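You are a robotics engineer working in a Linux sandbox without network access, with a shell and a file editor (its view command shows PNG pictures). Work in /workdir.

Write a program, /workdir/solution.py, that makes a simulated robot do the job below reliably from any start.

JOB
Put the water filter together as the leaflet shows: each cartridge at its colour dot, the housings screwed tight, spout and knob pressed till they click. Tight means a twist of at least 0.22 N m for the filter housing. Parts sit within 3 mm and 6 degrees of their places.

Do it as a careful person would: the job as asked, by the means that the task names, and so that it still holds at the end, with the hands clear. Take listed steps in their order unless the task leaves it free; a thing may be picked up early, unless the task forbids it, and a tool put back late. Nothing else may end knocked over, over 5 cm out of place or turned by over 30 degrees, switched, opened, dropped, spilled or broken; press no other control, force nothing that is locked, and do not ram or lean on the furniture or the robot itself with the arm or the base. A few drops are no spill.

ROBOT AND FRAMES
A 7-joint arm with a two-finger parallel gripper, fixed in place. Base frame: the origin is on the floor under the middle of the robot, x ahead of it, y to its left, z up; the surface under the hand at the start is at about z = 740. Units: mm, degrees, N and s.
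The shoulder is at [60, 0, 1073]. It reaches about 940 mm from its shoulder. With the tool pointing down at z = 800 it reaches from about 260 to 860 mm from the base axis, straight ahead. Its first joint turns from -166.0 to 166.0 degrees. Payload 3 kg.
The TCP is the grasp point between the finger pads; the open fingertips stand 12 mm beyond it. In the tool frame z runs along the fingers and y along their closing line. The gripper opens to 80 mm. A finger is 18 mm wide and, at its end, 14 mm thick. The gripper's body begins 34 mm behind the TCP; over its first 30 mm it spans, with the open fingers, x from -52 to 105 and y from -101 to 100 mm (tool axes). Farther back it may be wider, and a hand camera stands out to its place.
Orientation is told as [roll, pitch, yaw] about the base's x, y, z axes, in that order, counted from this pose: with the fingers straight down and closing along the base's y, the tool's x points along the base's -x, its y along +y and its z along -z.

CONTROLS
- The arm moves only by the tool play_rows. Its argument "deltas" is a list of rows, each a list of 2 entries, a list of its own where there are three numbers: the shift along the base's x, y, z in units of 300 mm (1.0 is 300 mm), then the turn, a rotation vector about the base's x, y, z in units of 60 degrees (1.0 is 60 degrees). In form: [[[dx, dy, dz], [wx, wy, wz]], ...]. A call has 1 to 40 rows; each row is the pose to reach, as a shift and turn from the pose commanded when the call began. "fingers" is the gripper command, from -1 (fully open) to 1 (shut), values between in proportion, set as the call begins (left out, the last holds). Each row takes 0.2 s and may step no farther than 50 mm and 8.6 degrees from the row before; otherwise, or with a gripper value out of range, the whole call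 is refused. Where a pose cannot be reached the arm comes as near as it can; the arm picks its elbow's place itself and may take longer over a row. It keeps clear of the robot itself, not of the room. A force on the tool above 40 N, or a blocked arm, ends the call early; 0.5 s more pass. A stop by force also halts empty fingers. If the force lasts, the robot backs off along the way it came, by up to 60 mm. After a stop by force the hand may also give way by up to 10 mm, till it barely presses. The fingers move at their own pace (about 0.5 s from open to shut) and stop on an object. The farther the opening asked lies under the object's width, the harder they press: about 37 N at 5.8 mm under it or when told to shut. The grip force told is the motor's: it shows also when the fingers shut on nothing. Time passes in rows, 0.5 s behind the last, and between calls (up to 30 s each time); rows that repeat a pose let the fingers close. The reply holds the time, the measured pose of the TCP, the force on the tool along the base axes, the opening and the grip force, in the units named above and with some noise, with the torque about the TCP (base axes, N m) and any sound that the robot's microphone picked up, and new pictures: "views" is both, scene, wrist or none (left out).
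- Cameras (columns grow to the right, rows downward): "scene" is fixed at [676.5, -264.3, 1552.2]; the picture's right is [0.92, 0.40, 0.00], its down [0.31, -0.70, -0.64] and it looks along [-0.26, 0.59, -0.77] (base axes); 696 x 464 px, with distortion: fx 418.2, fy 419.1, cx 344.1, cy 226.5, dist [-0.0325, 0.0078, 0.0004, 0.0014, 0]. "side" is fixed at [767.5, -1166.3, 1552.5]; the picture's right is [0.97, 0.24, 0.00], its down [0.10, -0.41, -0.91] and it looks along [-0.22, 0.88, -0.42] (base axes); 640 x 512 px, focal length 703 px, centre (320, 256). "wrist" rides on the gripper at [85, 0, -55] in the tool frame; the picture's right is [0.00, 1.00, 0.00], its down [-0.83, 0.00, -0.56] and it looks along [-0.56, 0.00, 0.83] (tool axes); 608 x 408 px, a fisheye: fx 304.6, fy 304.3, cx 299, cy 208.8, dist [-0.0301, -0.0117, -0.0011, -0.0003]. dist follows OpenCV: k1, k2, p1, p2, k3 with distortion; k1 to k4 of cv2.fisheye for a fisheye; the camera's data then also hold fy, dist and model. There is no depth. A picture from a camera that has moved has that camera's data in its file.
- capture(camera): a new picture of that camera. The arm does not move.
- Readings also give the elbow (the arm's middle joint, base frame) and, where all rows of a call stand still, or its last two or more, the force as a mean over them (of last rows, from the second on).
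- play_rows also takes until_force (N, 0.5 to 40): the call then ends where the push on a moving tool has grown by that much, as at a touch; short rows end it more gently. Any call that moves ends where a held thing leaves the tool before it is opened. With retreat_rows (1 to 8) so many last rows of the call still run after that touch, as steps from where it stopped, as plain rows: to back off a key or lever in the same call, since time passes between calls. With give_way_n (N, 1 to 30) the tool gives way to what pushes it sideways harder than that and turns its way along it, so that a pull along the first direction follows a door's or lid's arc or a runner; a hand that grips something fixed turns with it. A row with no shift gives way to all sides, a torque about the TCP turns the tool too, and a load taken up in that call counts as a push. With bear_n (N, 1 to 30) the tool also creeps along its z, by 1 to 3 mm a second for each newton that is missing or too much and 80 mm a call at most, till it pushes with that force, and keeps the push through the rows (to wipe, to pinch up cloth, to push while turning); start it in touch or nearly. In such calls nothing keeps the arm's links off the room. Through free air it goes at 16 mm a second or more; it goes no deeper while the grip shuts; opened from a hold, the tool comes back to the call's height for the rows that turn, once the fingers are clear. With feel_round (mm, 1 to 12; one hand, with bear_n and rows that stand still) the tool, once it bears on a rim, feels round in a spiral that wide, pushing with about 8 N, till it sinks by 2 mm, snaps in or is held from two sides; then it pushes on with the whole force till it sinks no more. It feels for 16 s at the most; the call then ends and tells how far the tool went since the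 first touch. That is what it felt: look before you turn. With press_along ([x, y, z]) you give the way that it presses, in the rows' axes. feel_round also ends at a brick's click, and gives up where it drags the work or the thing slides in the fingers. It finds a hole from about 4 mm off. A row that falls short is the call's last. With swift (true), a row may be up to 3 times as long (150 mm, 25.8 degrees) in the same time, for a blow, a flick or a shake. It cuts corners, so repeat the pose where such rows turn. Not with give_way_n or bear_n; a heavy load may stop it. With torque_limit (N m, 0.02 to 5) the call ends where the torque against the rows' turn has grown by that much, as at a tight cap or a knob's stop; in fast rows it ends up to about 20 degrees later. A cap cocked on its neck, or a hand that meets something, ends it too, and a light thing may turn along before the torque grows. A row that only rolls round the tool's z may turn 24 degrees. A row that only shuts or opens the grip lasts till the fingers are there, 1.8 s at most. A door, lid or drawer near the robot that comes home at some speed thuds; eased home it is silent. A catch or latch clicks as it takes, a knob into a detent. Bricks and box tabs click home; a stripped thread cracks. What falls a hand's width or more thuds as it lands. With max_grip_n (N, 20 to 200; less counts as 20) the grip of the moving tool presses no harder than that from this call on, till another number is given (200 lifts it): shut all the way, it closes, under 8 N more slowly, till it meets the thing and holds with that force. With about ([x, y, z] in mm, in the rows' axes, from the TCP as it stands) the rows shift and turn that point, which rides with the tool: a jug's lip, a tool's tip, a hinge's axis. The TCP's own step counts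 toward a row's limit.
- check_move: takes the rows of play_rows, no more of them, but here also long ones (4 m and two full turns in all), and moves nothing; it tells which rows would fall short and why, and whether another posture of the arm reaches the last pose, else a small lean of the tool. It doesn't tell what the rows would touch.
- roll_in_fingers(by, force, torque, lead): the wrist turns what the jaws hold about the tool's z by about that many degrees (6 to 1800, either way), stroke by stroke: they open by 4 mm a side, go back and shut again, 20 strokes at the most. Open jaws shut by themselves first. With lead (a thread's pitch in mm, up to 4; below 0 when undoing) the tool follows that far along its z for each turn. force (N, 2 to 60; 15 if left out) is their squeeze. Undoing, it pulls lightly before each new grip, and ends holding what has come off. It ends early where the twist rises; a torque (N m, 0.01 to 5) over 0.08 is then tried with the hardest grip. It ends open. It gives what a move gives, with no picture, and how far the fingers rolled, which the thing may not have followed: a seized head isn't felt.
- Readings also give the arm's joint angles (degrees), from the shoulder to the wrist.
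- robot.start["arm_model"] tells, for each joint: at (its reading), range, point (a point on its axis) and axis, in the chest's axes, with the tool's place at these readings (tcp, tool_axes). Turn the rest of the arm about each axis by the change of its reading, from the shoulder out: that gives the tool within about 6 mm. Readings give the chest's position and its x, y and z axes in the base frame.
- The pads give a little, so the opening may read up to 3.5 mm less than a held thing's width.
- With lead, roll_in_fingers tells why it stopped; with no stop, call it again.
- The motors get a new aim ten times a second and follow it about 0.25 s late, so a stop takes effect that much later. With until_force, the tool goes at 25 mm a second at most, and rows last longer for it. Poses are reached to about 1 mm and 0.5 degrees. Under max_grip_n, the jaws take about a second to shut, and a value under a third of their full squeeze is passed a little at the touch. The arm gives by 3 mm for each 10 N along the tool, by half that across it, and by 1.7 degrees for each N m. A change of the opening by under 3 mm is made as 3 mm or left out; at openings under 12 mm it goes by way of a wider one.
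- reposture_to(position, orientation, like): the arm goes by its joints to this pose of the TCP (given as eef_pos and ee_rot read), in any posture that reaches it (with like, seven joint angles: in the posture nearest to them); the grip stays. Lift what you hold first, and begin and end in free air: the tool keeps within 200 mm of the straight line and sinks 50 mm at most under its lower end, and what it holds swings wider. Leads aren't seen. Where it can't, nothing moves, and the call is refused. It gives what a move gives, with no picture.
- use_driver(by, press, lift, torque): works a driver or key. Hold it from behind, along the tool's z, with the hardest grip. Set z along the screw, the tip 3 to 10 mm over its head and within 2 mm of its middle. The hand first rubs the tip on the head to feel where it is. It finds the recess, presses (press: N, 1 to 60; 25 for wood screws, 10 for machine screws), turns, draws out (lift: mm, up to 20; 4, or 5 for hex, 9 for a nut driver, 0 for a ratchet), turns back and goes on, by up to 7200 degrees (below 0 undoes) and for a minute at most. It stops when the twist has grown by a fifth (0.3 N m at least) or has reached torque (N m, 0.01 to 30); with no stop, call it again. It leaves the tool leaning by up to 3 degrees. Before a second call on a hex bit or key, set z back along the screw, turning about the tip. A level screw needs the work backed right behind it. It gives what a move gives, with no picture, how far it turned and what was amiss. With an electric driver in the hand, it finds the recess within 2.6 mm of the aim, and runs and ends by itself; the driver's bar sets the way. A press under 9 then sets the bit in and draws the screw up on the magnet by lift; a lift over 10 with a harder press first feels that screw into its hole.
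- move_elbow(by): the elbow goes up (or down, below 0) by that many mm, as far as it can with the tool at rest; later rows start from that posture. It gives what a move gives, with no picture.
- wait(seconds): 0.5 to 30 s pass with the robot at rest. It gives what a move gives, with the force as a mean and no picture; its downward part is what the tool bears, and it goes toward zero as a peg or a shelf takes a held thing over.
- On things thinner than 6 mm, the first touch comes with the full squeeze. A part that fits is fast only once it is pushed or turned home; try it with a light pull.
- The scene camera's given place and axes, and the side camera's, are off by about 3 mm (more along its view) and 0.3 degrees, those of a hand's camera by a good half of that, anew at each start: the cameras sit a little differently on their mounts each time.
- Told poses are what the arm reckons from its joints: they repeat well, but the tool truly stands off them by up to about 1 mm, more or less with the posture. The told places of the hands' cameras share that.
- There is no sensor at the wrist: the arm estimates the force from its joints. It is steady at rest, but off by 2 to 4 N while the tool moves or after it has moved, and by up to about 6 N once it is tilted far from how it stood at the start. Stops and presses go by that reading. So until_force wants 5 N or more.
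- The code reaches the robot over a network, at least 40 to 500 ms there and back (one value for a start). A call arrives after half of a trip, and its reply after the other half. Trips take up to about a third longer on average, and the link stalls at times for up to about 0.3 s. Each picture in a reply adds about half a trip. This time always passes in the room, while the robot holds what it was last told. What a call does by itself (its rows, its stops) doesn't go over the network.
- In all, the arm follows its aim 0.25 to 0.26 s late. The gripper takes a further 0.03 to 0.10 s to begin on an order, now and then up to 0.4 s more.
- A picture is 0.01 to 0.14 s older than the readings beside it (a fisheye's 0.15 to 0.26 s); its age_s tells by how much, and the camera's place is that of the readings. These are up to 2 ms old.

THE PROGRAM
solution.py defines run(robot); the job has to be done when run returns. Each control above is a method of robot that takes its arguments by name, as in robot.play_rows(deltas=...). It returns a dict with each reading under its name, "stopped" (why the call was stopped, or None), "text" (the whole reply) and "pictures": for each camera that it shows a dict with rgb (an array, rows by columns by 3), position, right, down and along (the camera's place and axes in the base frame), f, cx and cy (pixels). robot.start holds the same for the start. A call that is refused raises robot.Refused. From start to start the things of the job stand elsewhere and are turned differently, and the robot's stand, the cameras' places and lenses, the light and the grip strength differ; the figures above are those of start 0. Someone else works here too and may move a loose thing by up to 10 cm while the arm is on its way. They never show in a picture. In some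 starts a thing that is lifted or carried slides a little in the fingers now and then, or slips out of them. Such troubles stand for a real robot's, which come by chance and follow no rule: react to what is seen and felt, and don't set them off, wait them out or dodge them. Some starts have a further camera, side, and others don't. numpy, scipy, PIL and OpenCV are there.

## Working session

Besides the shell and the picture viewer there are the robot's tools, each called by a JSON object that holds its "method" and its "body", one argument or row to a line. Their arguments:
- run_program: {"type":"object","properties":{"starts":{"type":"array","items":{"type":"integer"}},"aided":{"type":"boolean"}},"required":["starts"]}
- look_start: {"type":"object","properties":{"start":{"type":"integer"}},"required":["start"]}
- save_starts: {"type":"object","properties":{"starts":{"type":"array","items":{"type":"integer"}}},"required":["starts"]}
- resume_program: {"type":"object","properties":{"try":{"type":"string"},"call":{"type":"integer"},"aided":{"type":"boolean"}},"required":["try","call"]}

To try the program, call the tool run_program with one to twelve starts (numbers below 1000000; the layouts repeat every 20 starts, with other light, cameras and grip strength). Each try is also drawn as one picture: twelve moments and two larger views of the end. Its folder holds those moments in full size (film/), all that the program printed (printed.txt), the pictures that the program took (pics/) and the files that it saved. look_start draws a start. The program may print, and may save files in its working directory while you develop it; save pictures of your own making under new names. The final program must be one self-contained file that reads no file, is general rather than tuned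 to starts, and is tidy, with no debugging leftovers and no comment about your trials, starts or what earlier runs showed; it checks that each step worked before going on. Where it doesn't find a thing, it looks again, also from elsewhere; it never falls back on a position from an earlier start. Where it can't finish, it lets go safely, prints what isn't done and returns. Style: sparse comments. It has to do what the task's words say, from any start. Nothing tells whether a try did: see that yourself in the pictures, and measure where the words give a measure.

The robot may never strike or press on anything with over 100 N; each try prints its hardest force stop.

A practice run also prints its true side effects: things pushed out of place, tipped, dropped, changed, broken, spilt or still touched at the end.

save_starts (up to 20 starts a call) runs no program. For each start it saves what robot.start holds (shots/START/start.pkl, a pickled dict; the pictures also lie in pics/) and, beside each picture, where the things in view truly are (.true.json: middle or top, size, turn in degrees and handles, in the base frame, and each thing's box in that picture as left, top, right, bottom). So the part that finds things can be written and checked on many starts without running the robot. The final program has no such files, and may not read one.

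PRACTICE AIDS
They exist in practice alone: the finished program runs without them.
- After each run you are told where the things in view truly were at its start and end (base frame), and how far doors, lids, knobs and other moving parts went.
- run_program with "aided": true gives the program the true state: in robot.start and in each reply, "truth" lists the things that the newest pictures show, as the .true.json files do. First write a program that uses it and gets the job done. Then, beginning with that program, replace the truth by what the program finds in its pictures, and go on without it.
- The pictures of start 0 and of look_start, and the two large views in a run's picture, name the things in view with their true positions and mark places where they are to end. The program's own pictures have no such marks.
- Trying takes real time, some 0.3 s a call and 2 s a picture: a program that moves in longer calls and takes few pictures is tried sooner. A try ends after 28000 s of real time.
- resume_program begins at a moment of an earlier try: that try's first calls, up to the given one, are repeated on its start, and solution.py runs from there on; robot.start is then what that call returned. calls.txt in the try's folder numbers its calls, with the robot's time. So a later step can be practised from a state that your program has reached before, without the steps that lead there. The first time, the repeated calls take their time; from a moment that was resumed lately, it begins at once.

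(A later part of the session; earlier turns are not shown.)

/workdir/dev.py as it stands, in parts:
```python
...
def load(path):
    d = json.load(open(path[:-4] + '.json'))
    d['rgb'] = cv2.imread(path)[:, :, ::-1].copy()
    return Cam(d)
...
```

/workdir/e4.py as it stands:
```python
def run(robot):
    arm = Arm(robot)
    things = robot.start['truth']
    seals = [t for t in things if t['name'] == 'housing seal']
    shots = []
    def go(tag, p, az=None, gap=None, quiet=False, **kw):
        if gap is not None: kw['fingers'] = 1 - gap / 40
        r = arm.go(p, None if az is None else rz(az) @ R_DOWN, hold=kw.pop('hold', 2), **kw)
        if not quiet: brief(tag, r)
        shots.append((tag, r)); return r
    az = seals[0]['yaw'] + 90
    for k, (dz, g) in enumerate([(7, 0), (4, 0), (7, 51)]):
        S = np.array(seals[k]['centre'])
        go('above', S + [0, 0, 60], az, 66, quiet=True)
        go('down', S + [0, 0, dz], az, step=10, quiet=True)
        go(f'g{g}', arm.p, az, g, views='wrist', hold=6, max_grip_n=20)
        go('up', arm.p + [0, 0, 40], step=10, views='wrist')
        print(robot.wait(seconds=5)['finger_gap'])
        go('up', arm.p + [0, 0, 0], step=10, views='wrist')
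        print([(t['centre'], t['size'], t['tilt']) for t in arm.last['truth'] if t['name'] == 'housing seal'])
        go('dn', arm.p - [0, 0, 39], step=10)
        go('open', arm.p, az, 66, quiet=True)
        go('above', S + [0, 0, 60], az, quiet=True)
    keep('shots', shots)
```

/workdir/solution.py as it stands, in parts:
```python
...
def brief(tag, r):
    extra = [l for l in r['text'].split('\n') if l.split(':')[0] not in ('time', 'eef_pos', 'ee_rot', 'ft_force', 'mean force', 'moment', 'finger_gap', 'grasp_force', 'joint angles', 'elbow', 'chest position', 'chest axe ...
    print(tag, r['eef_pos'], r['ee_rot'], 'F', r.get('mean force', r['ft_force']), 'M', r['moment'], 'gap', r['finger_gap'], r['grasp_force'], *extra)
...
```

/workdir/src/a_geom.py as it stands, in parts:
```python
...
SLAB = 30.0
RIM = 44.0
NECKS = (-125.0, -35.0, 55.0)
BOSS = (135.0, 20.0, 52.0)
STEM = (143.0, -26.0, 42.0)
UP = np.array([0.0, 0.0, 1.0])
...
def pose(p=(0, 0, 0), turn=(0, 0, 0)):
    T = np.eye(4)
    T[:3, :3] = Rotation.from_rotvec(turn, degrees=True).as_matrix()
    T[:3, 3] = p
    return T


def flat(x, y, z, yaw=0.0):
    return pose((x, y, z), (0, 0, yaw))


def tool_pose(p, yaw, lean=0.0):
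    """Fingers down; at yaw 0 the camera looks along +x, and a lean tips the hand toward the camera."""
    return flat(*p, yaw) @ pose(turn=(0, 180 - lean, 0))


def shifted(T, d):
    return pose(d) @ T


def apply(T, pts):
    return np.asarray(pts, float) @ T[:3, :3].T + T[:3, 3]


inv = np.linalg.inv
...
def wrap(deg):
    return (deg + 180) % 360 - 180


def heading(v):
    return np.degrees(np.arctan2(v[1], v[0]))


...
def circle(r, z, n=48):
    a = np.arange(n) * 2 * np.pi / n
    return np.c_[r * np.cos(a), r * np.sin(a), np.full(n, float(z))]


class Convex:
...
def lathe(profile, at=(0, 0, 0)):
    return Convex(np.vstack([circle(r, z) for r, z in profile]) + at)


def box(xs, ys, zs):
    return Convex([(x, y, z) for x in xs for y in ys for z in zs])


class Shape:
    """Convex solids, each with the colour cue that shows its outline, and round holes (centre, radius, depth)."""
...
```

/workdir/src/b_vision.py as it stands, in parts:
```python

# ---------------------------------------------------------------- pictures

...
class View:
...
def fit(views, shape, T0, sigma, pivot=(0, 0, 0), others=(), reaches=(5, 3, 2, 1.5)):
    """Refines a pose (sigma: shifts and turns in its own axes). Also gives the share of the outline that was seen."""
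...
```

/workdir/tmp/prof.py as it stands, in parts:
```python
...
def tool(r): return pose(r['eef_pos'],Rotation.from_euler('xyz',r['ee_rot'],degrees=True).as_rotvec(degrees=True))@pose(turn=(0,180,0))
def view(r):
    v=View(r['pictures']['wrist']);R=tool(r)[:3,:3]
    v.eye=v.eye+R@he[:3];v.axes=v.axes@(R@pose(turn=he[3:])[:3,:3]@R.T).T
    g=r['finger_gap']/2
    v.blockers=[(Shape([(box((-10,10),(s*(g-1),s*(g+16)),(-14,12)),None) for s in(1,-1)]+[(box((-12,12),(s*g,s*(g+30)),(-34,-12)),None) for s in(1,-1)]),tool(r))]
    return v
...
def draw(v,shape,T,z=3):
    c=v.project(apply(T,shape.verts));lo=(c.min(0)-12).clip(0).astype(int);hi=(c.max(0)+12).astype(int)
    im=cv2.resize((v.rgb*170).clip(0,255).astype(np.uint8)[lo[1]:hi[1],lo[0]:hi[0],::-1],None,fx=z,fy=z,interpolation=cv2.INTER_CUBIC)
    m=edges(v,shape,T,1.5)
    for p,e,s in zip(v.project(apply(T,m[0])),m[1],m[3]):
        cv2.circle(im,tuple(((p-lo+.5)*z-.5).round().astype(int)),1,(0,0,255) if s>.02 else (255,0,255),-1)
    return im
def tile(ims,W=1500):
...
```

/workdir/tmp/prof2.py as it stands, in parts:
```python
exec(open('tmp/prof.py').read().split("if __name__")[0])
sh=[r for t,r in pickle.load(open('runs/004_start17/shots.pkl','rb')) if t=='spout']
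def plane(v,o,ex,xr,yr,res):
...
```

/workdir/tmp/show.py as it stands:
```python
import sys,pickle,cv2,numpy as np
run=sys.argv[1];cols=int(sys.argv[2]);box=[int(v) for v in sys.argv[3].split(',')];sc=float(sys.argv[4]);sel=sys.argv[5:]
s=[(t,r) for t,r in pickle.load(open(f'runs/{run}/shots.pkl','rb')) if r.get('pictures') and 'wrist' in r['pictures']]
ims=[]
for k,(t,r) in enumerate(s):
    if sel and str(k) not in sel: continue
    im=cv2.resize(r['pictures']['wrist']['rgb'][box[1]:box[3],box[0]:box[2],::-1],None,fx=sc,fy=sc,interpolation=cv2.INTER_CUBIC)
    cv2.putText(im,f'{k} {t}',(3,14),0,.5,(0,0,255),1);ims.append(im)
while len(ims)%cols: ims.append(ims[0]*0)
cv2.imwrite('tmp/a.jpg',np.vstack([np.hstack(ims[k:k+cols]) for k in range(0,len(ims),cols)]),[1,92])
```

View /workdir/tmp/a.jpg

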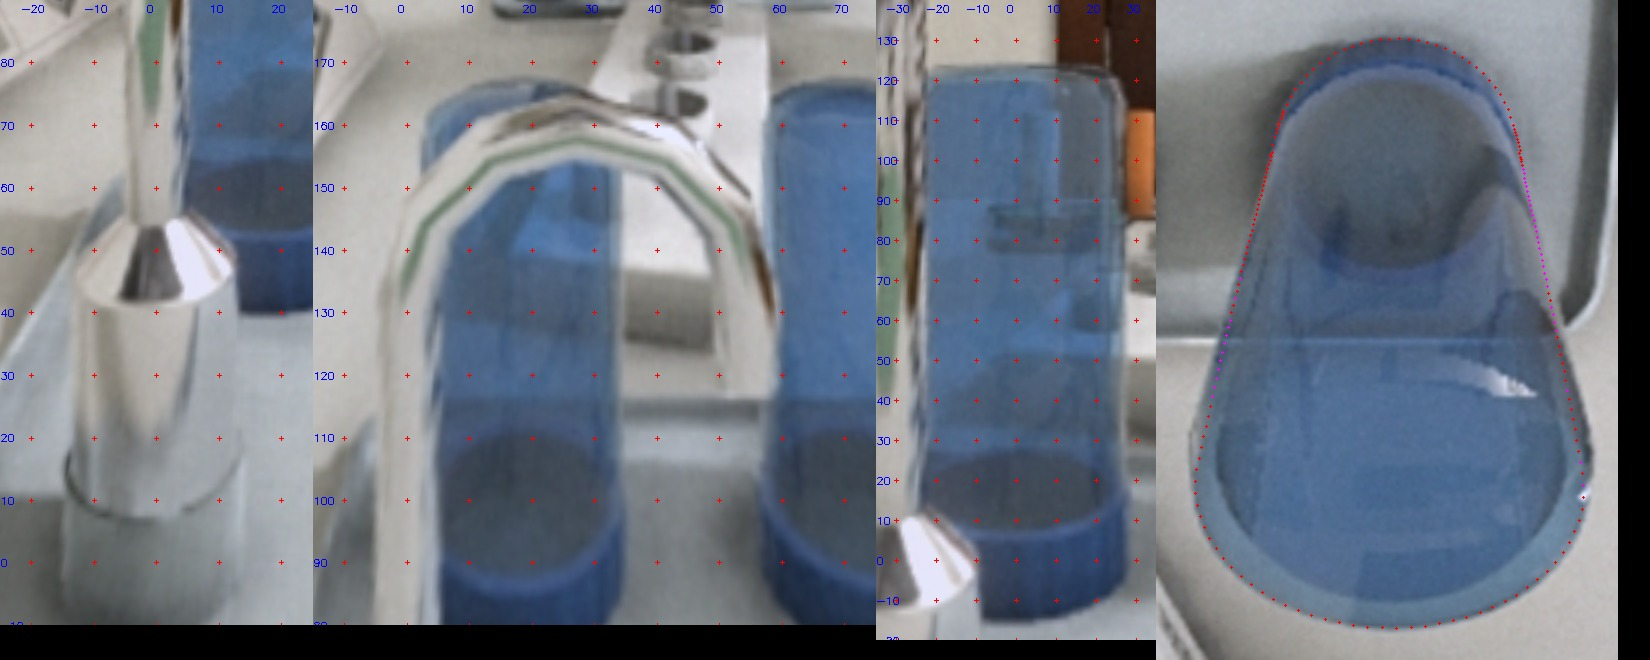

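```bash
cd /workdir; cat > src/c_parts.py <<'E'


# ---------------------------------------------------------------- the parts

def pipe(a, b, r):
    a, b = np.array(a, float), np.array(b, float)
    turn = Rotation.align_vectors([b - a], [UP])[0].as_matrix()
    ring = circle(r, 0, 16) @ turn.T
    return Convex(np.vstack([a + ring, b + ring]))


def cartridge(cue):
    return Shape([(lathe([(17.5, 0), (18.5, 1), (18.5, 98.5), (17, 100)]), cue)], [((0, 0, 100), 6.0, 0)])


GOOSENECK = [(0, 0, 54)] + [(27 - 27 * np.cos(a), 0, 131 + 27 * np.sin(a)) for a in np.linspace(0, np.pi, 7)] + [(54, 0, 114)]
SHAPES = {
    'seal': Shape([(lathe([(27.5, 0), (28, 0.5), (28, 3.5), (27.5, 4)]), 'dark')], [((0, 0, 4), 24, 4)], 'dark', hollow=True),
    'sediment': cartridge('any'),
    'carbon': cartridge('dark'),
    'mineral': cartridge('orange'),
    'cap': Shape([(lathe([(21.6, 0), (21.6, 10.6), (20.1, 12.2)]), 'green')]),
    'housing': Shape([(lathe([(28.4, 0), (28.4, 18)]), 'blue'), (lathe([(27.3, 17), (26.6, 117), (21.5, 122.5)]), 'any')]),
    'knob': Shape([(lathe([(12.7, 0), (12.7, 17.5), (11.2, 19)]), 'blue')]),
    'trim': Shape([(lathe([(17.8, 0), (17.8, 7.8), (14.2, 12)]), 'any')], [((0, 0, 12), 11.6, 0)], 'any'),
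    'spout': Shape([(lathe([(13, 16), (13, 46), (5, 54)]), 'any')]
                   + [(pipe(a, b, 5), 'any') for a, b in zip(GOOSENECK, GOOSENECK[1:])]),
}
BASE = Shape([(lathe([(3.4, SLAB), (3.4, STEM[2] - 1.5), (2.2, STEM[2])], (*STEM[:2], 0)), 'orange')],
             [((x, 0, RIM), 19.9, 0) for x in NECKS] + [(BOSS, 6.4, 0)], hollow=True)


def hand_shape(gap):
    g = gap / 2
    solids = [box((-10, 10), (s * (g - 1), s * (g + 15)), (-12, 12.5)) for s in (1, -1)]
    solids += [box((-12, 12), (s * g, s * (g + 28)), (-34, -12)) for s in (1, -1)]
    return Shape([(s, None) for s in solids + [box((-28, 28), (-101, 101), (-100, -35))]])
E
cat > e6.py <<'E'
import pickle
def brief(tag, r):
    extra = [l for l in r['text'].split('\n') if l.split(':')[0] not in ('time', 'eef_pos', 'ee_rot', 'ft_force', 'mean force', 'moment', 'finger_gap', 'grasp_force', 'joint angles', 'elbow', 'chest position', 'chest axes', "joints allow a turn about the tool's z of")]
    print(tag, r['time'], r['eef_pos'], r['ee_rot'], 'F', r.get('mean force', r['ft_force']), 'M', r['moment'][2], 'gap', r['finger_gap'], *extra)
def measured(r): return pose(r['eef_pos'],Rotation.from_euler('xyz',r['ee_rot'],degrees=True).as_rotvec(degrees=True))@pose(turn=(0,180,0))
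he=np.array([-1.47,1.83,0,-0.05,-0.02,-0.07])
BASE_T=flat(414.95,-32.28,740,-78.22)
class X:
    def __init__(s, robot):
        s.robot=robot; s.r=robot.start; s.aim=measured(s.r); s.shots=[]
        s.things=pickle.loads(pickle.dumps(robot.start.get('truth', [])))
    @property
    def now(s): return measured(s.r)
    def go(s,T,step=45,hold=1,gap=None,tag=None,**kw):
        d=T[:3,3]-s.aim[:3,3]; w=Rotation.from_matrix(T[:3,:3]@s.aim[:3,:3].T).as_rotvec(degrees=True)
        n=int(max(1,np.ceil(np.linalg.norm(d)/step),np.ceil(np.linalg.norm(w)/8)))
        rows=[[(d*min(k,n)/n/300).tolist(),(w*min(k,n)/n/60).tolist()] for k in range(1,n+hold+1)]
        if gap is not None: kw['fingers']=1-gap/40
        s.r=s.robot.play_rows(deltas=rows,**kw)
        s.aim=s.now if s.r['stopped'] or 'bear_n' in kw else T
        if tag or s.r['stopped']: brief(tag,s.r)
        return s.r
    def jump(s,p,yaw,lean=0):
        T=tool_pose(p,yaw,lean); az=heading(np.array(p[:2])-[60,0])
        rpy=Rotation.from_matrix((T@pose(turn=(0,180,0)))[:3,:3]).as_euler('xyz',degrees=True)
        s.r=s.robot.reposture_to(position=list(map(float,p)),orientation=rpy.tolist(),like=[az,0,0,130,0,50,-45+wrap(az-yaw+45)])
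        s.aim=T
    def exact(s,T):
        s.go(T,step=20)
        for _ in range(2):
            e=T[:3,3]-s.now[:3,3]
            if np.linalg.norm(e[:2])<.15: break
            s.go(shifted(s.aim,e))
    def look(s,tag):
        r=s.robot.capture(camera='wrist'); s.shots.append((tag,r)); s.r=r
        v=View(r['pictures']['wrist']);R=s.now[:3,:3]
        v.eye=v.eye+R@he[:3];v.axes=v.axes@(R@pose(turn=he[3:])[:3,:3]@R.T).T
        v.blockers=[(hand_shape(r['finger_gap']),s.now)]
        return v
    def truth(s,name,near):
        c=[t for t in s.r['truth'] if t['name']==name]
        if not c: return print('no truth')
        t=min(c,key=lambda t:np.linalg.norm(np.array(t['centre'][:2])-near[:2]))
        print('TRUTH',name,apply(inv(BASE_T),t['centre']).round(1),t['tilt'],round(t['yaw']+78.2))
    def pick(s,kind,xy,z,yaw,height,gap,off=(0,0),lean=0,close=0,force=25):
        sh=SHAPES[kind]; T=flat(*xy,z,yaw)
        s.go(shifted(s.aim,(0,0,1010-s.aim[2,3])))
        s.jump((*xy,1010),yaw,lean)
        s.go(tool_pose(apply(T,(*off,max(height+35,sh.height+22))),yaw,lean),gap=gap,hold=2)
        T,q=fit([s.look(kind+' near')],sh,T,[3,3,.3,0,0,0])
        G=tool_pose(apply(T,(*off,height)),yaw,lean)
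        s.exact(G); s.go(s.aim,gap=close,hold=6,max_grip_n=force,tag='grip')
        H=inv(s.now)@T
        s.go(shifted(s.aim,(0,0,25)),step=10)
        s.go(shifted(s.aim,(0,0,1010-s.aim[2,3])))
        return H
    def over(s,kind,H,goal,yaw,clear,lean=0,refit=True):
        sh=SHAPES[kind]
        goal=flat(*goal,yaw)
        s.jump((*(goal@inv(H))[:2,3],1010),yaw,lean)
        s.go(shifted(goal@inv(H),(0,0,clear)),hold=2)
        v=s.look(kind+' over')
        if refit:
            T,q=fit([v],sh,s.now@H,[1,1,1,1,1,0],pivot=inv(H)[:3,3])
            D=inv(s.now@H)@T
            print('in hand',D[:3,3].round(2),Rotation.from_matrix(D[:3,:3]).as_rotvec(degrees=True).round(2),round(q,2))
            H=inv(s.now)@T
        return H,goal,v
    def done(s):
        pickle.dump(s.shots,open('shots.pkl','wb'))
def run(robot):
    s=X(robot)
    seals=[(306,264),(397,255),(489,245)]
    for k in range(3):
        neck=apply(BASE_T,(NECKS[k],0,RIM))
        if k<2: H=s.pick('seal',seals[k],752,84,11,20,off=(0,26),force=20)
        else: H=s.pick('seal',seals[k],752,84,9,66,close=40,force=20)
        H,goal,v=s.over('seal',H,neck,11.8,25,refit=k<2)
        B,q=fit([v],BASE,BASE_T,[1,1,.3,0,0,.1],others=[(SHAPES['seal'],s.now@H)]); print('base',(inv(BASE_T)@B)[:3,3].round(2),q)
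        goal[:3,3]=apply(B,(NECKS[k],0,RIM))
        if k==1: goal=goal@pose((0,24,0),(8,0,0))@pose((0,-24,0))
        s.exact(shifted(goal@inv(H),(0,0,10)))
        s.go(shifted(s.aim,(0,0,-20)),step=2,until_force=5,tag='down')
        print('ring at',apply(inv(BASE_T),(s.now@H)[:3,3]).round(1))
        s.look('touch')
        s.go(s.aim,gap=12 if k<2 else 58,hold=4,tag='open')
        s.look('open')
        s.go(shifted(s.aim,(0,0,40)),step=10)
        s.look('after'); s.truth('housing seal',neck)
    s.done()
E
cat src/a_geom.py src/b_vision.py src/c_parts.py e6.py > solution.py
```

```text
(no output)
```

{"method": "run_program", "body": {
  "starts": [17],
  "aided": true
}}

```text
start 17: the program crashed; ended at 5 s after 4 calls; force stops 0; side effects: none; picture: runs/008_start17/film.png
truly, at the start (base frame, mm): water filter base middle [423.0, -31.0, 767.0], turned -78.0 degrees; housing seal middle [306.0, 264.0, 754.0], turned -6.0 degrees; sediment cartridge middle [501.0, 370.0, 794.0], turned -6.0 degrees; cartridge cap middle [358.0, 325.0, 750.0], turned -6.0 degrees; housing seal middle [397.0, 255.0, 754.0], turned -6.0 degrees; carbon cartridge middle [318.0, 388.0, 794.0], turned -6.0 degrees; cartridge cap middle [450.0, 316.0, 750.0], turned -6.0 degrees; housing seal middle [489.0, 245.0, 754.0], turned -6.0 degrees; mineral cartridge middle [410.0, 379.0, 794.0], turned -6.0 degrees; cartridge cap middle [518.0, 309.0, 750.0], turned -6.0 degrees; spout trim ring middle [290.0, -385.0, 750.0], turned 0.0 degrees; filter housing middle [303.0, -292.0, 805.0], turned 0.0 degrees; filter housing middle [395.0, -292.0, 805.0], turned 0.0 degrees; filter housing middle [487.0, -292.0, 805.0], turned 0.0 degrees; swivel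 spout middle [476.0, -390.0, 828.0], turned -90.0 degrees; valve knob middle [355.0, -385.0, 753.0], turned 0.0 degrees
truly, at the end (base frame, mm): water filter base middle [423.0, -31.0, 767.0], turned -78.0 degrees; housing seal middle [306.0, 264.0, 754.0], turned -6.0 degrees; sediment cartridge middle [501.0, 370.0, 794.0], turned -6.0 degrees; cartridge cap middle [358.0, 325.0, 750.0], turned -6.0 degrees; housing seal middle [397.0, 255.0, 754.0], turned -6.0 degrees; carbon cartridge middle [318.0, 388.0, 794.0], turned -6.0 degrees; cartridge cap middle [450.0, 316.0, 750.0], turned -6.0 degrees; housing seal middle [489.0, 245.0, 754.0], turned -6.0 degrees; mineral cartridge middle [410.0, 379.0, 794.0], turned -6.0 degrees; cartridge cap middle [518.0, 309.0, 750.0], turned -6.0 degrees; spout trim ring middle [290.0, -385.0, 750.0], turned 0.0 degrees; filter housing middle [303.0, -292.0, 805.0], turned 0.0 degrees; filter housing middle [395.0, -292.0, 805.0], turned 0.0 degrees; filter housing middle [487.0, -292.0, 805.0], turned 0.0 degrees; swivel spout middle [476.0, -390.0, 828.0], turned -90.0 degrees; valve knob middle [355.0, -385.0, 753.0], turned 0.0 degrees
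Traceback (most recent call last):
  File "solution.py", line 390, in run
    if k<2: H=s.pick('seal',seals[k],752,84,11,20,off=(0,26),force=20)
              ~~~~~~^^^^^^^^^^^^^^^^^^^^^^^^^^^^^^^^^^^^^^^^^^^^^^^^^^
  File "solution.py", line 364, in pick
    T,q=fit([s.look(kind+' near')],sh,T,[3,3,.3,0,0,0])
             ~~~~~~^^^^^^^^^^^^^^
  File "solution.py", line 350, in look
    v=View(r['pictures']['wrist']);R=s.now[:3,:3]
                                     ^^^^^
  File "solution.py", line 327, in now
    def now(s): return measured(s.r)
                       ~~~~~~~~^^^^^
  File "solution.py", line 319, in measured
    def measured(r): return pose(r['eef_pos'],Rotation.from_euler('xyz',r['ee_rot'],degrees=True).as_rotvec(degrees=True))@pose(turn=(0,180,0))
                                 ~^^^^^^^^^^^
KeyError: 'eef_pos'
```

```bash
cd /workdir; sed -i "s/r=s.robot.capture(camera='wrist'); s.shots/r=s.go(s.aim,hold=0,views='wrist'); s.shots/" e6.py; cat src/a_geom.py src/b_vision.py src/c_parts.py e6.py > solution.py
```

```text
(no output)
```

{"method": "run_program", "body": {
  "starts": [17],
  "aided": true
}}

```text
start 17: the program ran to its end; ended at 88 s after 64 calls; force stops 1, the hardest at 42 N; side effects: none; picture: runs/009_start17/film.png
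truly, at the start (base frame, mm): water filter base middle [423.0, -31.0, 767.0], turned -78.0 degrees; housing seal middle [306.0, 264.0, 754.0], turned -6.0 degrees; sediment cartridge middle [501.0, 370.0, 794.0], turned -6.0 degrees; cartridge cap middle [358.0, 325.0, 750.0], turned -6.0 degrees; housing seal middle [397.0, 255.0, 754.0], turned -6.0 degrees; carbon cartridge middle [318.0, 388.0, 794.0], turned -6.0 degrees; cartridge cap middle [450.0, 316.0, 750.0], turned -6.0 degrees; housing seal middle [489.0, 245.0, 754.0], turned -6.0 degrees; mineral cartridge middle [410.0, 379.0, 794.0], turned -6.0 degrees; cartridge cap middle [518.0, 309.0, 750.0], turned -6.0 degrees; spout trim ring middle [290.0, -385.0, 750.0], turned 0.0 degrees; filter housing middle [303.0, -292.0, 805.0], turned 0.0 degrees; filter housing middle [395.0, -292.0, 805.0], turned 0.0 degrees; filter housing middle [487.0, -292.0, 805.0], turned 0.0 degrees; swivel spout middle [476.0, -390.0, 828.0], turned -90.0 degrees; valve knob middle [355.0, -385.0, 753.0], turned 0.0 degrees
truly, at the end (base frame, mm): water filter base middle [423.0, -31.0, 767.0], turned -78.0 degrees; housing seal middle [390.0, 90.0, 783.0], turned -78.0 degrees; sediment cartridge middle [505.0, 371.0, 794.0], turned -6.0 degrees; cartridge cap middle [362.0, 327.0, 750.0], turned -6.0 degrees; housing seal middle [402.0, 259.0, 754.0], turned 1.0 degrees; carbon cartridge middle [320.0, 390.0, 794.0], turned -6.0 degrees; cartridge cap middle [454.0, 317.0, 750.0], turned -6.0 degrees; housing seal middle [491.0, 246.0, 754.0], turned -6.0 degrees; mineral cartridge middle [412.0, 380.0, 794.0], turned -6.0 degrees; cartridge cap middle [522.0, 310.0, 750.0], turned -6.0 degrees; spout trim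 ring middle [290.0, -385.0, 750.0], turned 0.0 degrees; filter housing middle [303.0, -292.0, 805.0], turned 0.0 degrees; filter housing middle [395.0, -292.0, 805.0], turned 0.0 degrees; filter housing middle [487.0, -292.0, 805.0], turned 0.0 degrees; swivel spout middle [476.0, -390.0, 828.0], turned -90.0 degrees; valve knob middle [355.0, -385.0, 753.0], turned 0.0 degrees
grip 11.7 [279.4, 268.3, 764.0] [0.3, 0.0, 84.2] F [-1.32, -2.29, 12.33] M -0.04 gap 4.6
in hand [0.13 1.76 0.53] [ 0.03  0.21 -0.  ] 0.75
base [-0.34 -0.25  0.07] 0.8968253968253969
down 22.1 [384.8, 114.4, 796.6] [0.3, -0.3, 11.9] F [-0.6, 1.1, 1.0] M -0.05 gap 4.6 stopped in row 7: the force on the tool changed by as much as was asked; the commanded pose now lies on the row's line, as far along as the tool got
ring at [-125.2   -0.5   45. ]
open 24.5 [384.8, 114.6, 796.6] [0.3, -0.3, 11.9] F [-0.74, 1.34, -0.33] M -0.05 gap 11.5
TRUTH housing seal [-124.8    0.5   43. ] 1 0
None 37.1 [373.8, 257.5, 768.4] [-1.2, 0.3, 83.8] F [-0.5, 0.2, 2.4] M -0.09 gap 19.7 stops so far: 1, the hardest at 42 N stopped in row 2: the force on the tool passed its limit at 42 N (the readings are from after the stop); the commanded pose is now the measured one
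grip 39.5 [373.8, 258.4, 767.6] [-1.0, 0.1, 83.8] F [-0.64, 1.71, 1.15] M -0.01 gap 0.0 stops so far: 1, the hardest at 42 N
in hand [ 0.35  0.07 -0.02] [ 0.32 -0.08 -0.  ] 0.04
base [ 0.12 -0.07  0.09] 0.9790794979079498
down 52.3 [404.4, 25.6, 797.7] [6.7, 0.3, 11.4] F [-1.4, -0.3, 0.8] M -0.06 gap 0.0 stops so far: 1, the hardest at 42 N stopped in row 8: the force on the tool changed by as much as was asked; the commanded pose now lies on the row's line, as far along as the tool got
ring at [-35.6   0.2  38.9]
open 54.9 [404.4, 26.0, 798.1] [6.7, 0.3, 11.4] F [-0.88, 2.15, 1.16] M 0.0 gap 11.5 stops so far: 1, the hardest at 42 N
TRUTH housing seal [-124.8    0.5   43. ] 1 0
grip 69.8 [489.9, 243.7, 761.4] [0.1, 0.0, 84.1] F [-0.09, -0.6, -0.57] M -0.04 gap 39.1 stops so far: 1, the hardest at 42 N
base [ 0.39 -0.51  0.18] 0.8944205866585919
down 82.1 [424.5, -87.2, 796.5] [0.1, 0.0, 12.0] F [-0.8, 0.6, 0.8] M -0.07 gap 38.6 stops so far: 1, the hardest at 42 N stopped in row 5: the force on the tool changed by as much as was asked; the commanded pose now lies on the row's line, as far along as the tool got
ring at [55.3 -1.3 47.1]
open 84.6 [424.6, -87.2, 796.5] [0.2, -0.1, 12.0] F [-0.48, 0.44, 0.53] M -0.07 gap 57.5 stops so far: 1, the hardest at 42 N
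TRUTH housing seal [-124.8    0.5   43. ] 1 0
```

```bash
cd /workdir; python3 tmp/show.py 009_start17 4 170,120,480,380 1.25 1 2 3 4 6 7 8 9 11 12 13 14
```

```text
(no output)
```

View /workdir/tmp/a.jpg

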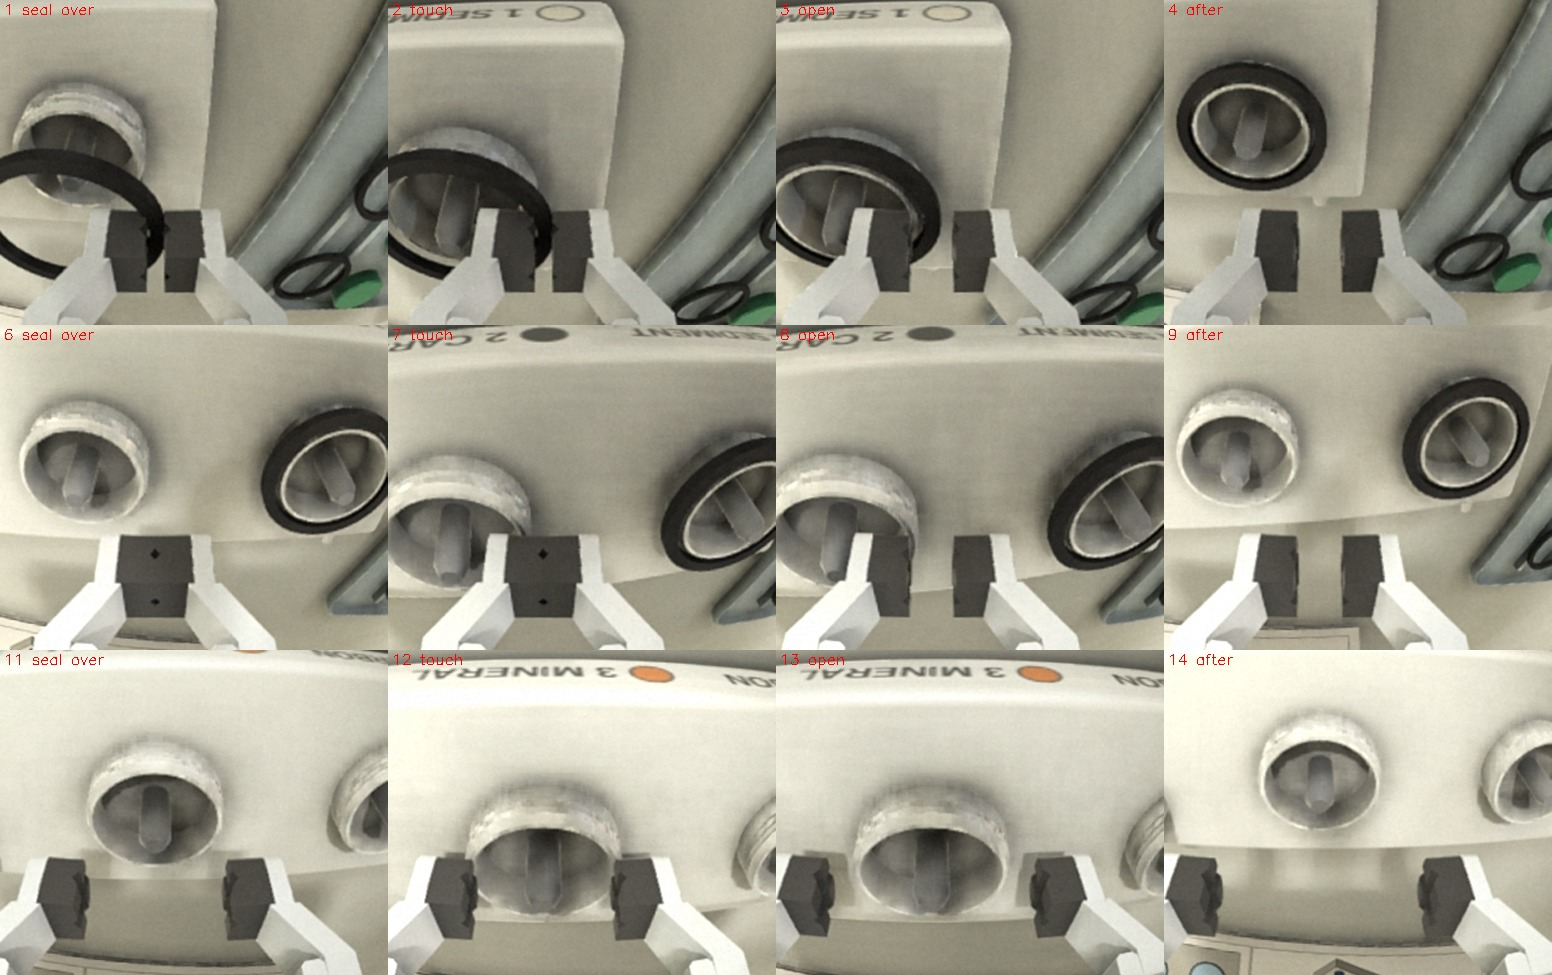

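```bash
cd /workdir; cat > tmp/t1.py <<'E'
exec(open('tmp/prof.py').read().split("if __name__")[0])
exec(open('src/c_parts.py').read())
sh=pickle.load(open('runs/009_start17/shots.pkl','rb'))
ims=[]
for k,xy in [(0,(306,264)),(5,(397,255)),(10,(489,245))]:
    r=sh[k][1];v=view(r);v.blockers=[(hand_shape(r['finger_gap']),tool(r))]
    T,q=fit([v],SHAPES['seal'],flat(*xy,752,84),[3,3,.3,0,0,0]);print(T[:3,3],q,r['eef_pos'],[t['centre'] for t in r['truth'] if t['name']=='housing seal'])
    ims.append(draw(v,SHAPES['seal'],T))
for k in (4,):
    ims.append(cv2.resize(sh[k][1]['pictures']['wrist']['rgb'][150:290,165:315,::-1],None,fx=4,fy=4,interpolation=cv2.INTER_CUBIC))
ims.append(cv2.resize(sh[7][1]['pictures']['wrist']['rgb'][190:380,165:365,::-1],None,fx=3,fy=3,interpolation=cv2.INTER_CUBIC))
cv2.imwrite('tmp/a.jpg',tile(ims,1500),[1,92])
E
python3 tmp/t1.py; sed -n 1,32p runs/009_start17/calls.txt | tr '\n' ';'
```

```text
[305.48128168 264.46237267 751.91214425] 0.8138528138528138 [280.0, 266.5, 798.2] [[306.0, 264.0, 754.0], [397.0, 255.0, 754.0], [489.0, 245.0, 754.0]]
[399.08689954 254.25722018 752.05510441] 0.20186732624385206 [371.0, 257.6, 798.2] [[390.0, 90.0, 783.0], [404.0, 256.0, 754.0], [495.0, 246.0, 754.0]]
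[489.55337423 244.34080896 752.00660688] 0.24969950999710727 [488.5, 245.1, 796.0] [[390.0, 90.0, 783.0], [402.0, 260.0, 754.0], [493.0, 247.0, 754.0]]
1 0.9 s play_rows;2 3.3 s reposture_to;3 5.3 s play_rows;4 6.0 s play_rows;5 7.2 s play_rows;6 8.2 s play_rows;7 9.1 s play_rows;8 11.7 s play_rows;9 13.0 s play_rows;10 14.8 s play_rows;11 16.5 s reposture_to;12 18.4 s play_rows;13 19.2 s play_rows;14 20.2 s play_rows;15 22.1 s play_rows;16 22.9 s play_rows;17 24.5 s play_rows;18 25.4 s play_rows;19 26.9 s play_rows;20 27.7 s play_rows;21 29.3 s play_rows;22 31.3 s reposture_to;23 33.2 s play_rows;24 34.0 s play_rows;25 35.2 s play_rows;26 36.1 s play_rows;27 37.1 s play_rows;28 39.5 s play_rows;29 40.9 s play_rows;30 42.7 s play_rows;31 44.5 s reposture_to;32 46.4 s play_rows;
```

View /workdir/tmp/a.jpg

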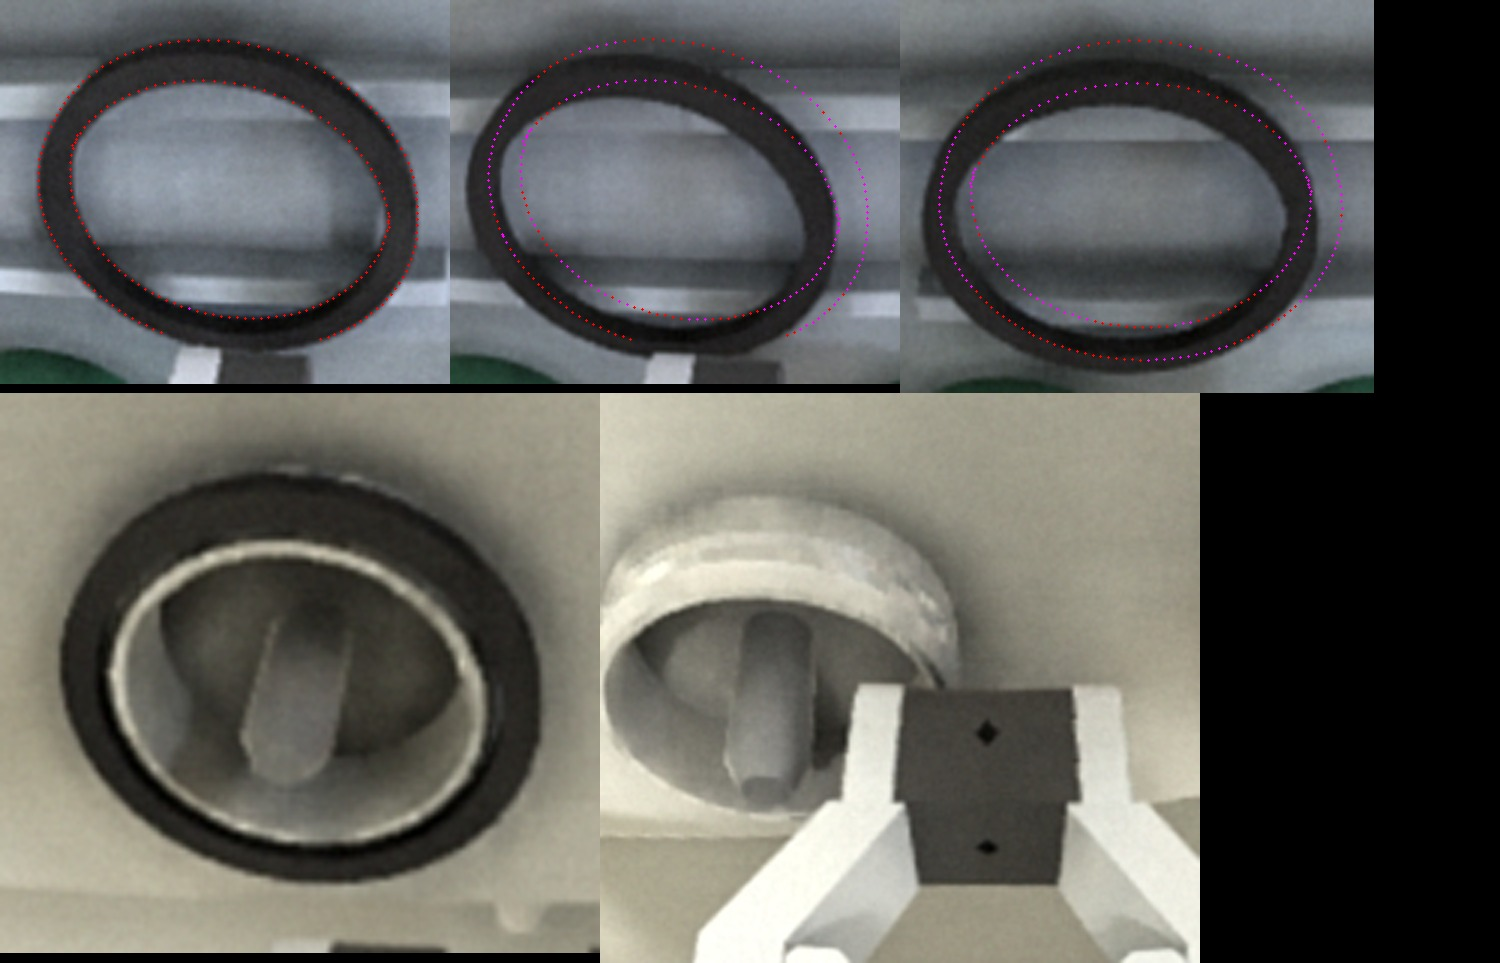

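```bash
cd /workdir; python3 - <<'E'
s=open('e6.py').read()
open('xlib.py','w').write(s[:s.index('def run(robot)')])
E
cat > e7.py <<'E'
def run(robot):
    s=X(robot)
    k=0
    neck=apply(BASE_T,(NECKS[k]-.3,-.2,RIM))
    s.go(tool_pose(neck+[0,0,25],11.8),gap=49)
    s.exact(tool_pose(neck+[0,0,16],11.8))
    s.look('pre')
    s.go(shifted(s.aim,(0,0,-20)),step=2,until_force=6,tag='down')
    s.look('t1'); s.truth('housing seal',neck)
    s.go(shifted(s.aim,(0,0,-20)),step=2,until_force=20,tag='down')
    s.look('t2'); s.truth('housing seal',neck)
    s.go(shifted(s.aim,(0,0,40)),step=10)
    s.look('after'); s.truth('housing seal',neck)
    H=s.pick('sediment',(506,370),744,84,85,60)
    H,goal,v=s.over('sediment',H,apply(BASE_T,(NECKS[k]-.3,-.2,54)),11.8,15)
    s.exact(shifted(goal@inv(H),(0,0,3)))
    s.go(shifted(s.aim,(0,0,-40)),step=3,until_force=6,tag='down')
    print('at',apply(inv(BASE_T),(s.now@H)[:3,3]).round(1))
    s.go(shifted(s.aim,(0,0,-20)),step=2,until_force=20,tag='down')
    print('at',apply(inv(BASE_T),(s.now@H)[:3,3]).round(1))
    s.go(s.aim,gap=60,hold=3)
    s.go(shifted(s.aim,(0,0,50)),step=20)
    v=s.look('after'); s.truth('sediment cartridge',neck)
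    s.done()
E
cat src/a_geom.py src/b_vision.py src/c_parts.py xlib.py e7.py > solution.py
```

```text
(no output)
```

{"method": "resume_program", "body": {
  "try": "runs/009_start17",
  "call": 20,
  "aided": true
}}

```text
start 17: the program ran to its end; ended at 68 s after 30 calls; force stops 1, the hardest at 59 N; side effects: none; picture: runs/010_start17/film.png
truly, at the start (base frame, mm): water filter base middle [423.0, -31.0, 767.0], turned -78.0 degrees; housing seal middle [306.0, 264.0, 754.0], turned -6.0 degrees; sediment cartridge middle [501.0, 370.0, 794.0], turned -6.0 degrees; cartridge cap middle [358.0, 325.0, 750.0], turned -6.0 degrees; housing seal middle [397.0, 255.0, 754.0], turned -6.0 degrees; carbon cartridge middle [318.0, 388.0, 794.0], turned -6.0 degrees; cartridge cap middle [450.0, 316.0, 750.0], turned -6.0 degrees; housing seal middle [489.0, 245.0, 754.0], turned -6.0 degrees; mineral cartridge middle [410.0, 379.0, 794.0], turned -6.0 degrees; cartridge cap middle [518.0, 309.0, 750.0], turned -6.0 degrees; spout trim ring middle [290.0, -385.0, 750.0], turned 0.0 degrees; filter housing middle [303.0, -292.0, 805.0], turned 0.0 degrees; filter housing middle [395.0, -292.0, 805.0], turned 0.0 degrees; filter housing middle [487.0, -292.0, 805.0], turned 0.0 degrees; swivel spout middle [476.0, -390.0, 828.0], turned -90.0 degrees; valve knob middle [355.0, -385.0, 753.0], turned 0.0 degrees
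truly, at the end (base frame, mm): water filter base middle [423.0, -31.0, 767.0], turned -78.0 degrees; housing seal middle [390.0, 89.0, 772.0], turned -78.0 degrees; sediment cartridge middle [388.0, 90.0, 820.0], turned -78.0 degrees; cartridge cap middle [364.0, 326.0, 750.0], turned -6.0 degrees; housing seal middle [404.0, 256.0, 754.0], turned -6.0 degrees; carbon cartridge middle [322.0, 389.0, 794.0], turned -6.0 degrees; cartridge cap middle [456.0, 317.0, 750.0], turned -6.0 degrees; housing seal middle [495.0, 246.0, 754.0], turned -6.0 degrees; mineral cartridge middle [414.0, 380.0, 794.0], turned -6.0 degrees; cartridge cap middle [524.0, 310.0, 750.0], turned -6.0 degrees; spout trim ring middle [290.0, -385.0, 750.0], turned 0.0 degrees; filter housing middle [303.0, -292.0, 805.0], turned 0.0 degrees; filter housing middle [395.0, -292.0, 805.0], turned 0.0 degrees; filter housing middle [487.0, -292.0, 805.0], turned 0.0 degrees; swivel spout middle [476.0, -390.0, 828.0], turned -90.0 degrees; valve knob middle [355.0, -385.0, 753.0], turned 0.0 degrees
down 31.7 [389.6, 90.5, 797.1] [-0.1, 0.0, 11.9] F [-0.8, 0.5, -0.2] M 0.08 gap 48.7 stopped in row 4: the force on the tool changed by as much as was asked; the commanded pose now lies on the row's line, as far along as the tool got
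TRUTH housing seal [-124.8    0.5   42. ] 0 0
down 34.7 [389.7, 90.1, 786.6] [0.0, -0.2, 11.9] F [0.2, 0.2, 0.5] M 0.01 gap 48.7 stops so far: 1, the hardest at 59 N stopped in row 9: the force on the tool passed its limit at 59 N (the readings are from after the stop); the commanded pose is now the measured one
TRUTH housing seal [-123.8    0.3   32. ] 0 0
TRUTH housing seal [-123.8    0.3   32. ] 0 0
grip 49.9 [506.1, 370.9, 830.4] [0.0, -0.2, 84.0] F [-0.83, 0.43, -1.64] M 0.1 gap 37.0 stops so far: 1, the hardest at 59 N
in hand [-0.81  0.22 -0.04] [ 0.01  0.4  -0.  ] 0.72
down 62.8 [390.2, 90.4, 855.9] [-0.2, -0.6, 11.8] F [0.5, 0.1, 0.2] M 0.0 gap 37.0 stops so far: 1, the hardest at 59 N stopped in row 11: the force on the tool changed by as much as was asked; the commanded pose now lies on the row's line, as far along as the tool got
at [-125.1    0.8   29.9]
down 64.4 [389.8, 90.1, 855.8] [-0.1, -0.6, 11.8] F [0.6, -0.1, -1.4] M -0.06 gap 37.0 stops so far: 1, the hardest at 59 N stopped in row 5: the force on the tool changed by as much as was asked; the commanded pose now lies on the row's line, as far along as the tool got
at [-125.1    0.3   29.8]
TRUTH sediment cartridge [-125.2   -1.4   80. ] 0 0
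```

```bash
cd /workdir; tail -2 runs/010_start17/calls.txt; cat > e8.py <<'E'
def run(robot):
    s=X(robot)
    k=0
    neck=apply(BASE_T,(NECKS[k]-.3,-.2,RIM))
    s.go(tool_pose(neck+[0,0,125],11.8),hold=2)
    C,q=fit([s.look('cart')],SHAPES['sediment'],flat(*neck[:2],770,11.8),[2,2,.3,.3,.3,0]); top=apply(C,(0,0,100)); print('top',apply(inv(BASE_T),top).round(2),q)
    H=s.pick('cap',(364,326),744,84,13.5,58)
    H,goal,v=s.over('cap',H,top,11.8,25)
    s.exact(shifted(goal@inv(H),(0,0,4)))
    s.go(shifted(s.aim,(0,0,-25)),step=1.5,until_force=6,tag='down')
    print('at',apply(inv(BASE_T),(s.now@H)[:3,3]).round(1))
    s.go(s.aim,hold=10,bear_n=20,tag='bear')
    print('at',apply(inv(BASE_T),(s.now@H)[:3,3]).round(1))
    s.go(s.aim,gap=58,hold=3,tag='open')
    s.go(shifted(s.aim,(0,0,40)),step=20,tag='up')
    v=s.look('after'); s.truth('cartridge cap',neck); s.truth('sediment cartridge',neck)
    H=s.pick('housing',(395,-292),744,0,108,68,force=40)
    H,goal,v=s.over('housing',H,neck+[0,0,92],11.8,12)
    s.exact(shifted(goal@inv(H),(0,0,3)))
    s.go(shifted(s.aim,(0,0,-85)),step=5,until_force=6,tag='down')
    s.look('low')
    s.go(shifted(s.aim,(0,0,-30)),step=1.5,until_force=6,tag='down')
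    print('at',apply(inv(BASE_T),(s.now@H)[:3,3]).round(1))
    s.look('on'); s.truth('filter housing',neck)
    s.done()
E
cat src/a_geom.py src/b_vision.py src/c_parts.py xlib.py e8.py > solution.py
```

```text
49 67.3 s play_rows
50 68.0 s play_rows
```

{"method": "resume_program", "body": {
  "try": "runs/010_start17",
  "call": 50,
  "aided": true
}}

```text
start 17: the program ran to its end; ended at 129 s after 43 calls; force stops 1, the hardest at 59 N; side effects: wf housing1 is still touched; picture: runs/011_start17/film.png
truly, at the start (base frame, mm): water filter base middle [423.0, -31.0, 767.0], turned -78.0 degrees; housing seal middle [306.0, 264.0, 754.0], turned -6.0 degrees; sediment cartridge middle [501.0, 370.0, 794.0], turned -6.0 degrees; cartridge cap middle [358.0, 325.0, 750.0], turned -6.0 degrees; housing seal middle [397.0, 255.0, 754.0], turned -6.0 degrees; carbon cartridge middle [318.0, 388.0, 794.0], turned -6.0 degrees; cartridge cap middle [450.0, 316.0, 750.0], turned -6.0 degrees; housing seal middle [489.0, 245.0, 754.0], turned -6.0 degrees; mineral cartridge middle [410.0, 379.0, 794.0], turned -6.0 degrees; cartridge cap middle [518.0, 309.0, 750.0], turned -6.0 degrees; spout trim ring middle [290.0, -385.0, 750.0], turned 0.0 degrees; filter housing middle [303.0, -292.0, 805.0], turned 0.0 degrees; filter housing middle [395.0, -292.0, 805.0], turned 0.0 degrees; filter housing middle [487.0, -292.0, 805.0], turned 0.0 degrees; swivel spout middle [476.0, -390.0, 828.0], turned -90.0 degrees; valve knob middle [355.0, -385.0, 753.0], turned 0.0 degrees
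truly, at the end (base frame, mm): water filter base middle [423.0, -31.0, 767.0], turned -78.0 degrees; housing seal middle [390.0, 89.0, 772.0], turned -78.0 degrees; sediment cartridge middle [390.0, 89.0, 820.0], turned -78.0 degrees; cartridge cap middle [390.0, 90.0, 867.0], turned -78.0 degrees; housing seal middle [404.0, 256.0, 754.0], turned -6.0 degrees; carbon cartridge middle [322.0, 389.0, 794.0], turned -6.0 degrees; cartridge cap middle [456.0, 317.0, 750.0], turned -6.0 degrees; housing seal middle [495.0, 246.0, 754.0], turned -6.0 degrees; mineral cartridge middle [414.0, 380.0, 794.0], turned -6.0 degrees; cartridge cap middle [524.0, 310.0, 750.0], turned -6.0 degrees; spout trim ring middle [290.0, -385.0, 750.0], turned 0.0 degrees; filter housing middle [303.0, -292.0, 805.0], turned 0.0 degrees; filter housing middle [389.0, 90.0, 874.0], turned 12.0 degrees; filter housing middle [487.0, -292.0, 805.0], turned 0.0 degrees; swivel spout middle [476.0, -390.0, 828.0], turned -90.0 degrees; valve knob middle [355.0, -385.0, 753.0], turned 0.0 degrees
top [-125.09   -0.96  130.01] 0.6453211860884639
grip 81.3 [364.4, 326.1, 759.1] [-0.2, -0.1, 84.1] F [-0.61, 0.72, 0.69] M -0.01 gap 43.3 stops so far: 1, the hardest at 59 N
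in hand [-1.   -0.1   0.19] [ 0.17 -0.78 -0.  ] 0.99
down 94.5 [390.9, 90.1, 876.0] [-0.4, 0.6, 11.9] F [-1.0, 0.2, -1.0] M 0.09 gap 43.3 stops so far: 1, the hardest at 59 N stopped in row 11: the force on the tool changed by as much as was asked; the commanded pose now lies on the row's line, as far along as the tool got
at [-125.3   -0.   121.8]
bear 97.2 [391.2, 90.1, 870.8] [-0.2, 0.2, 12.0] F [-3.03, 0.26, 16.52] M -0.12 gap 43.3 stops so far: 1, the hardest at 59 N
at [-125.3    0.4  116.6]
open 99.3 [391.2, 90.1, 870.9] [-0.2, 0.2, 12.0] F [-1.14, -1.15, -1.18] M 0.03 gap 58.2 stops so far: 1, the hardest at 59 N
up 100.5 [389.7, 89.5, 902.7] [-0.3, 0.8, 12.0] F [-0.5, 0.0, -1.6] M -0.08 gap 58.2 stops so far: 1, the hardest at 59 N
TRUTH cartridge cap [-123.8    0.3  127. ] 0 0
TRUTH sediment cartridge [-124.    -0.6   80. ] 0 1
grip 112.5 [395.4, -292.6, 852.5] [0.1, -0.1, 0.0] F [0.08, 1.02, -0.9] M 0.04 gap 55.0 stops so far: 1, the hardest at 59 N
in hand [ 0.45  0.55 -0.56] [ 0.2  -0.09  0.  ] 0.76
down 126.0 [388.6, 89.7, 921.2] [0.1, 0.1, 12.0] F [-0.9, 0.6, -1.5] M -0.14 gap 55.0 stops so far: 1, the hardest at 59 N stopped in row 15: the force on the tool changed by as much as was asked; the commanded pose now lies on the row's line, as far along as the tool got
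down 128.1 [389.6, 90.1, 920.4] [0.0, -0.3, 11.9] F [-0.5, -0.1, -1.4] M -0.04 gap 55.0 stops so far: 1, the hardest at 59 N stopped in row 4: the force on the tool changed by as much as was asked; the commanded pose now lies on the row's line, as far along as the tool got
at [-125.5    0.9   71.6]
TRUTH filter housing [-125.    -0.4  134. ] 0 90
```

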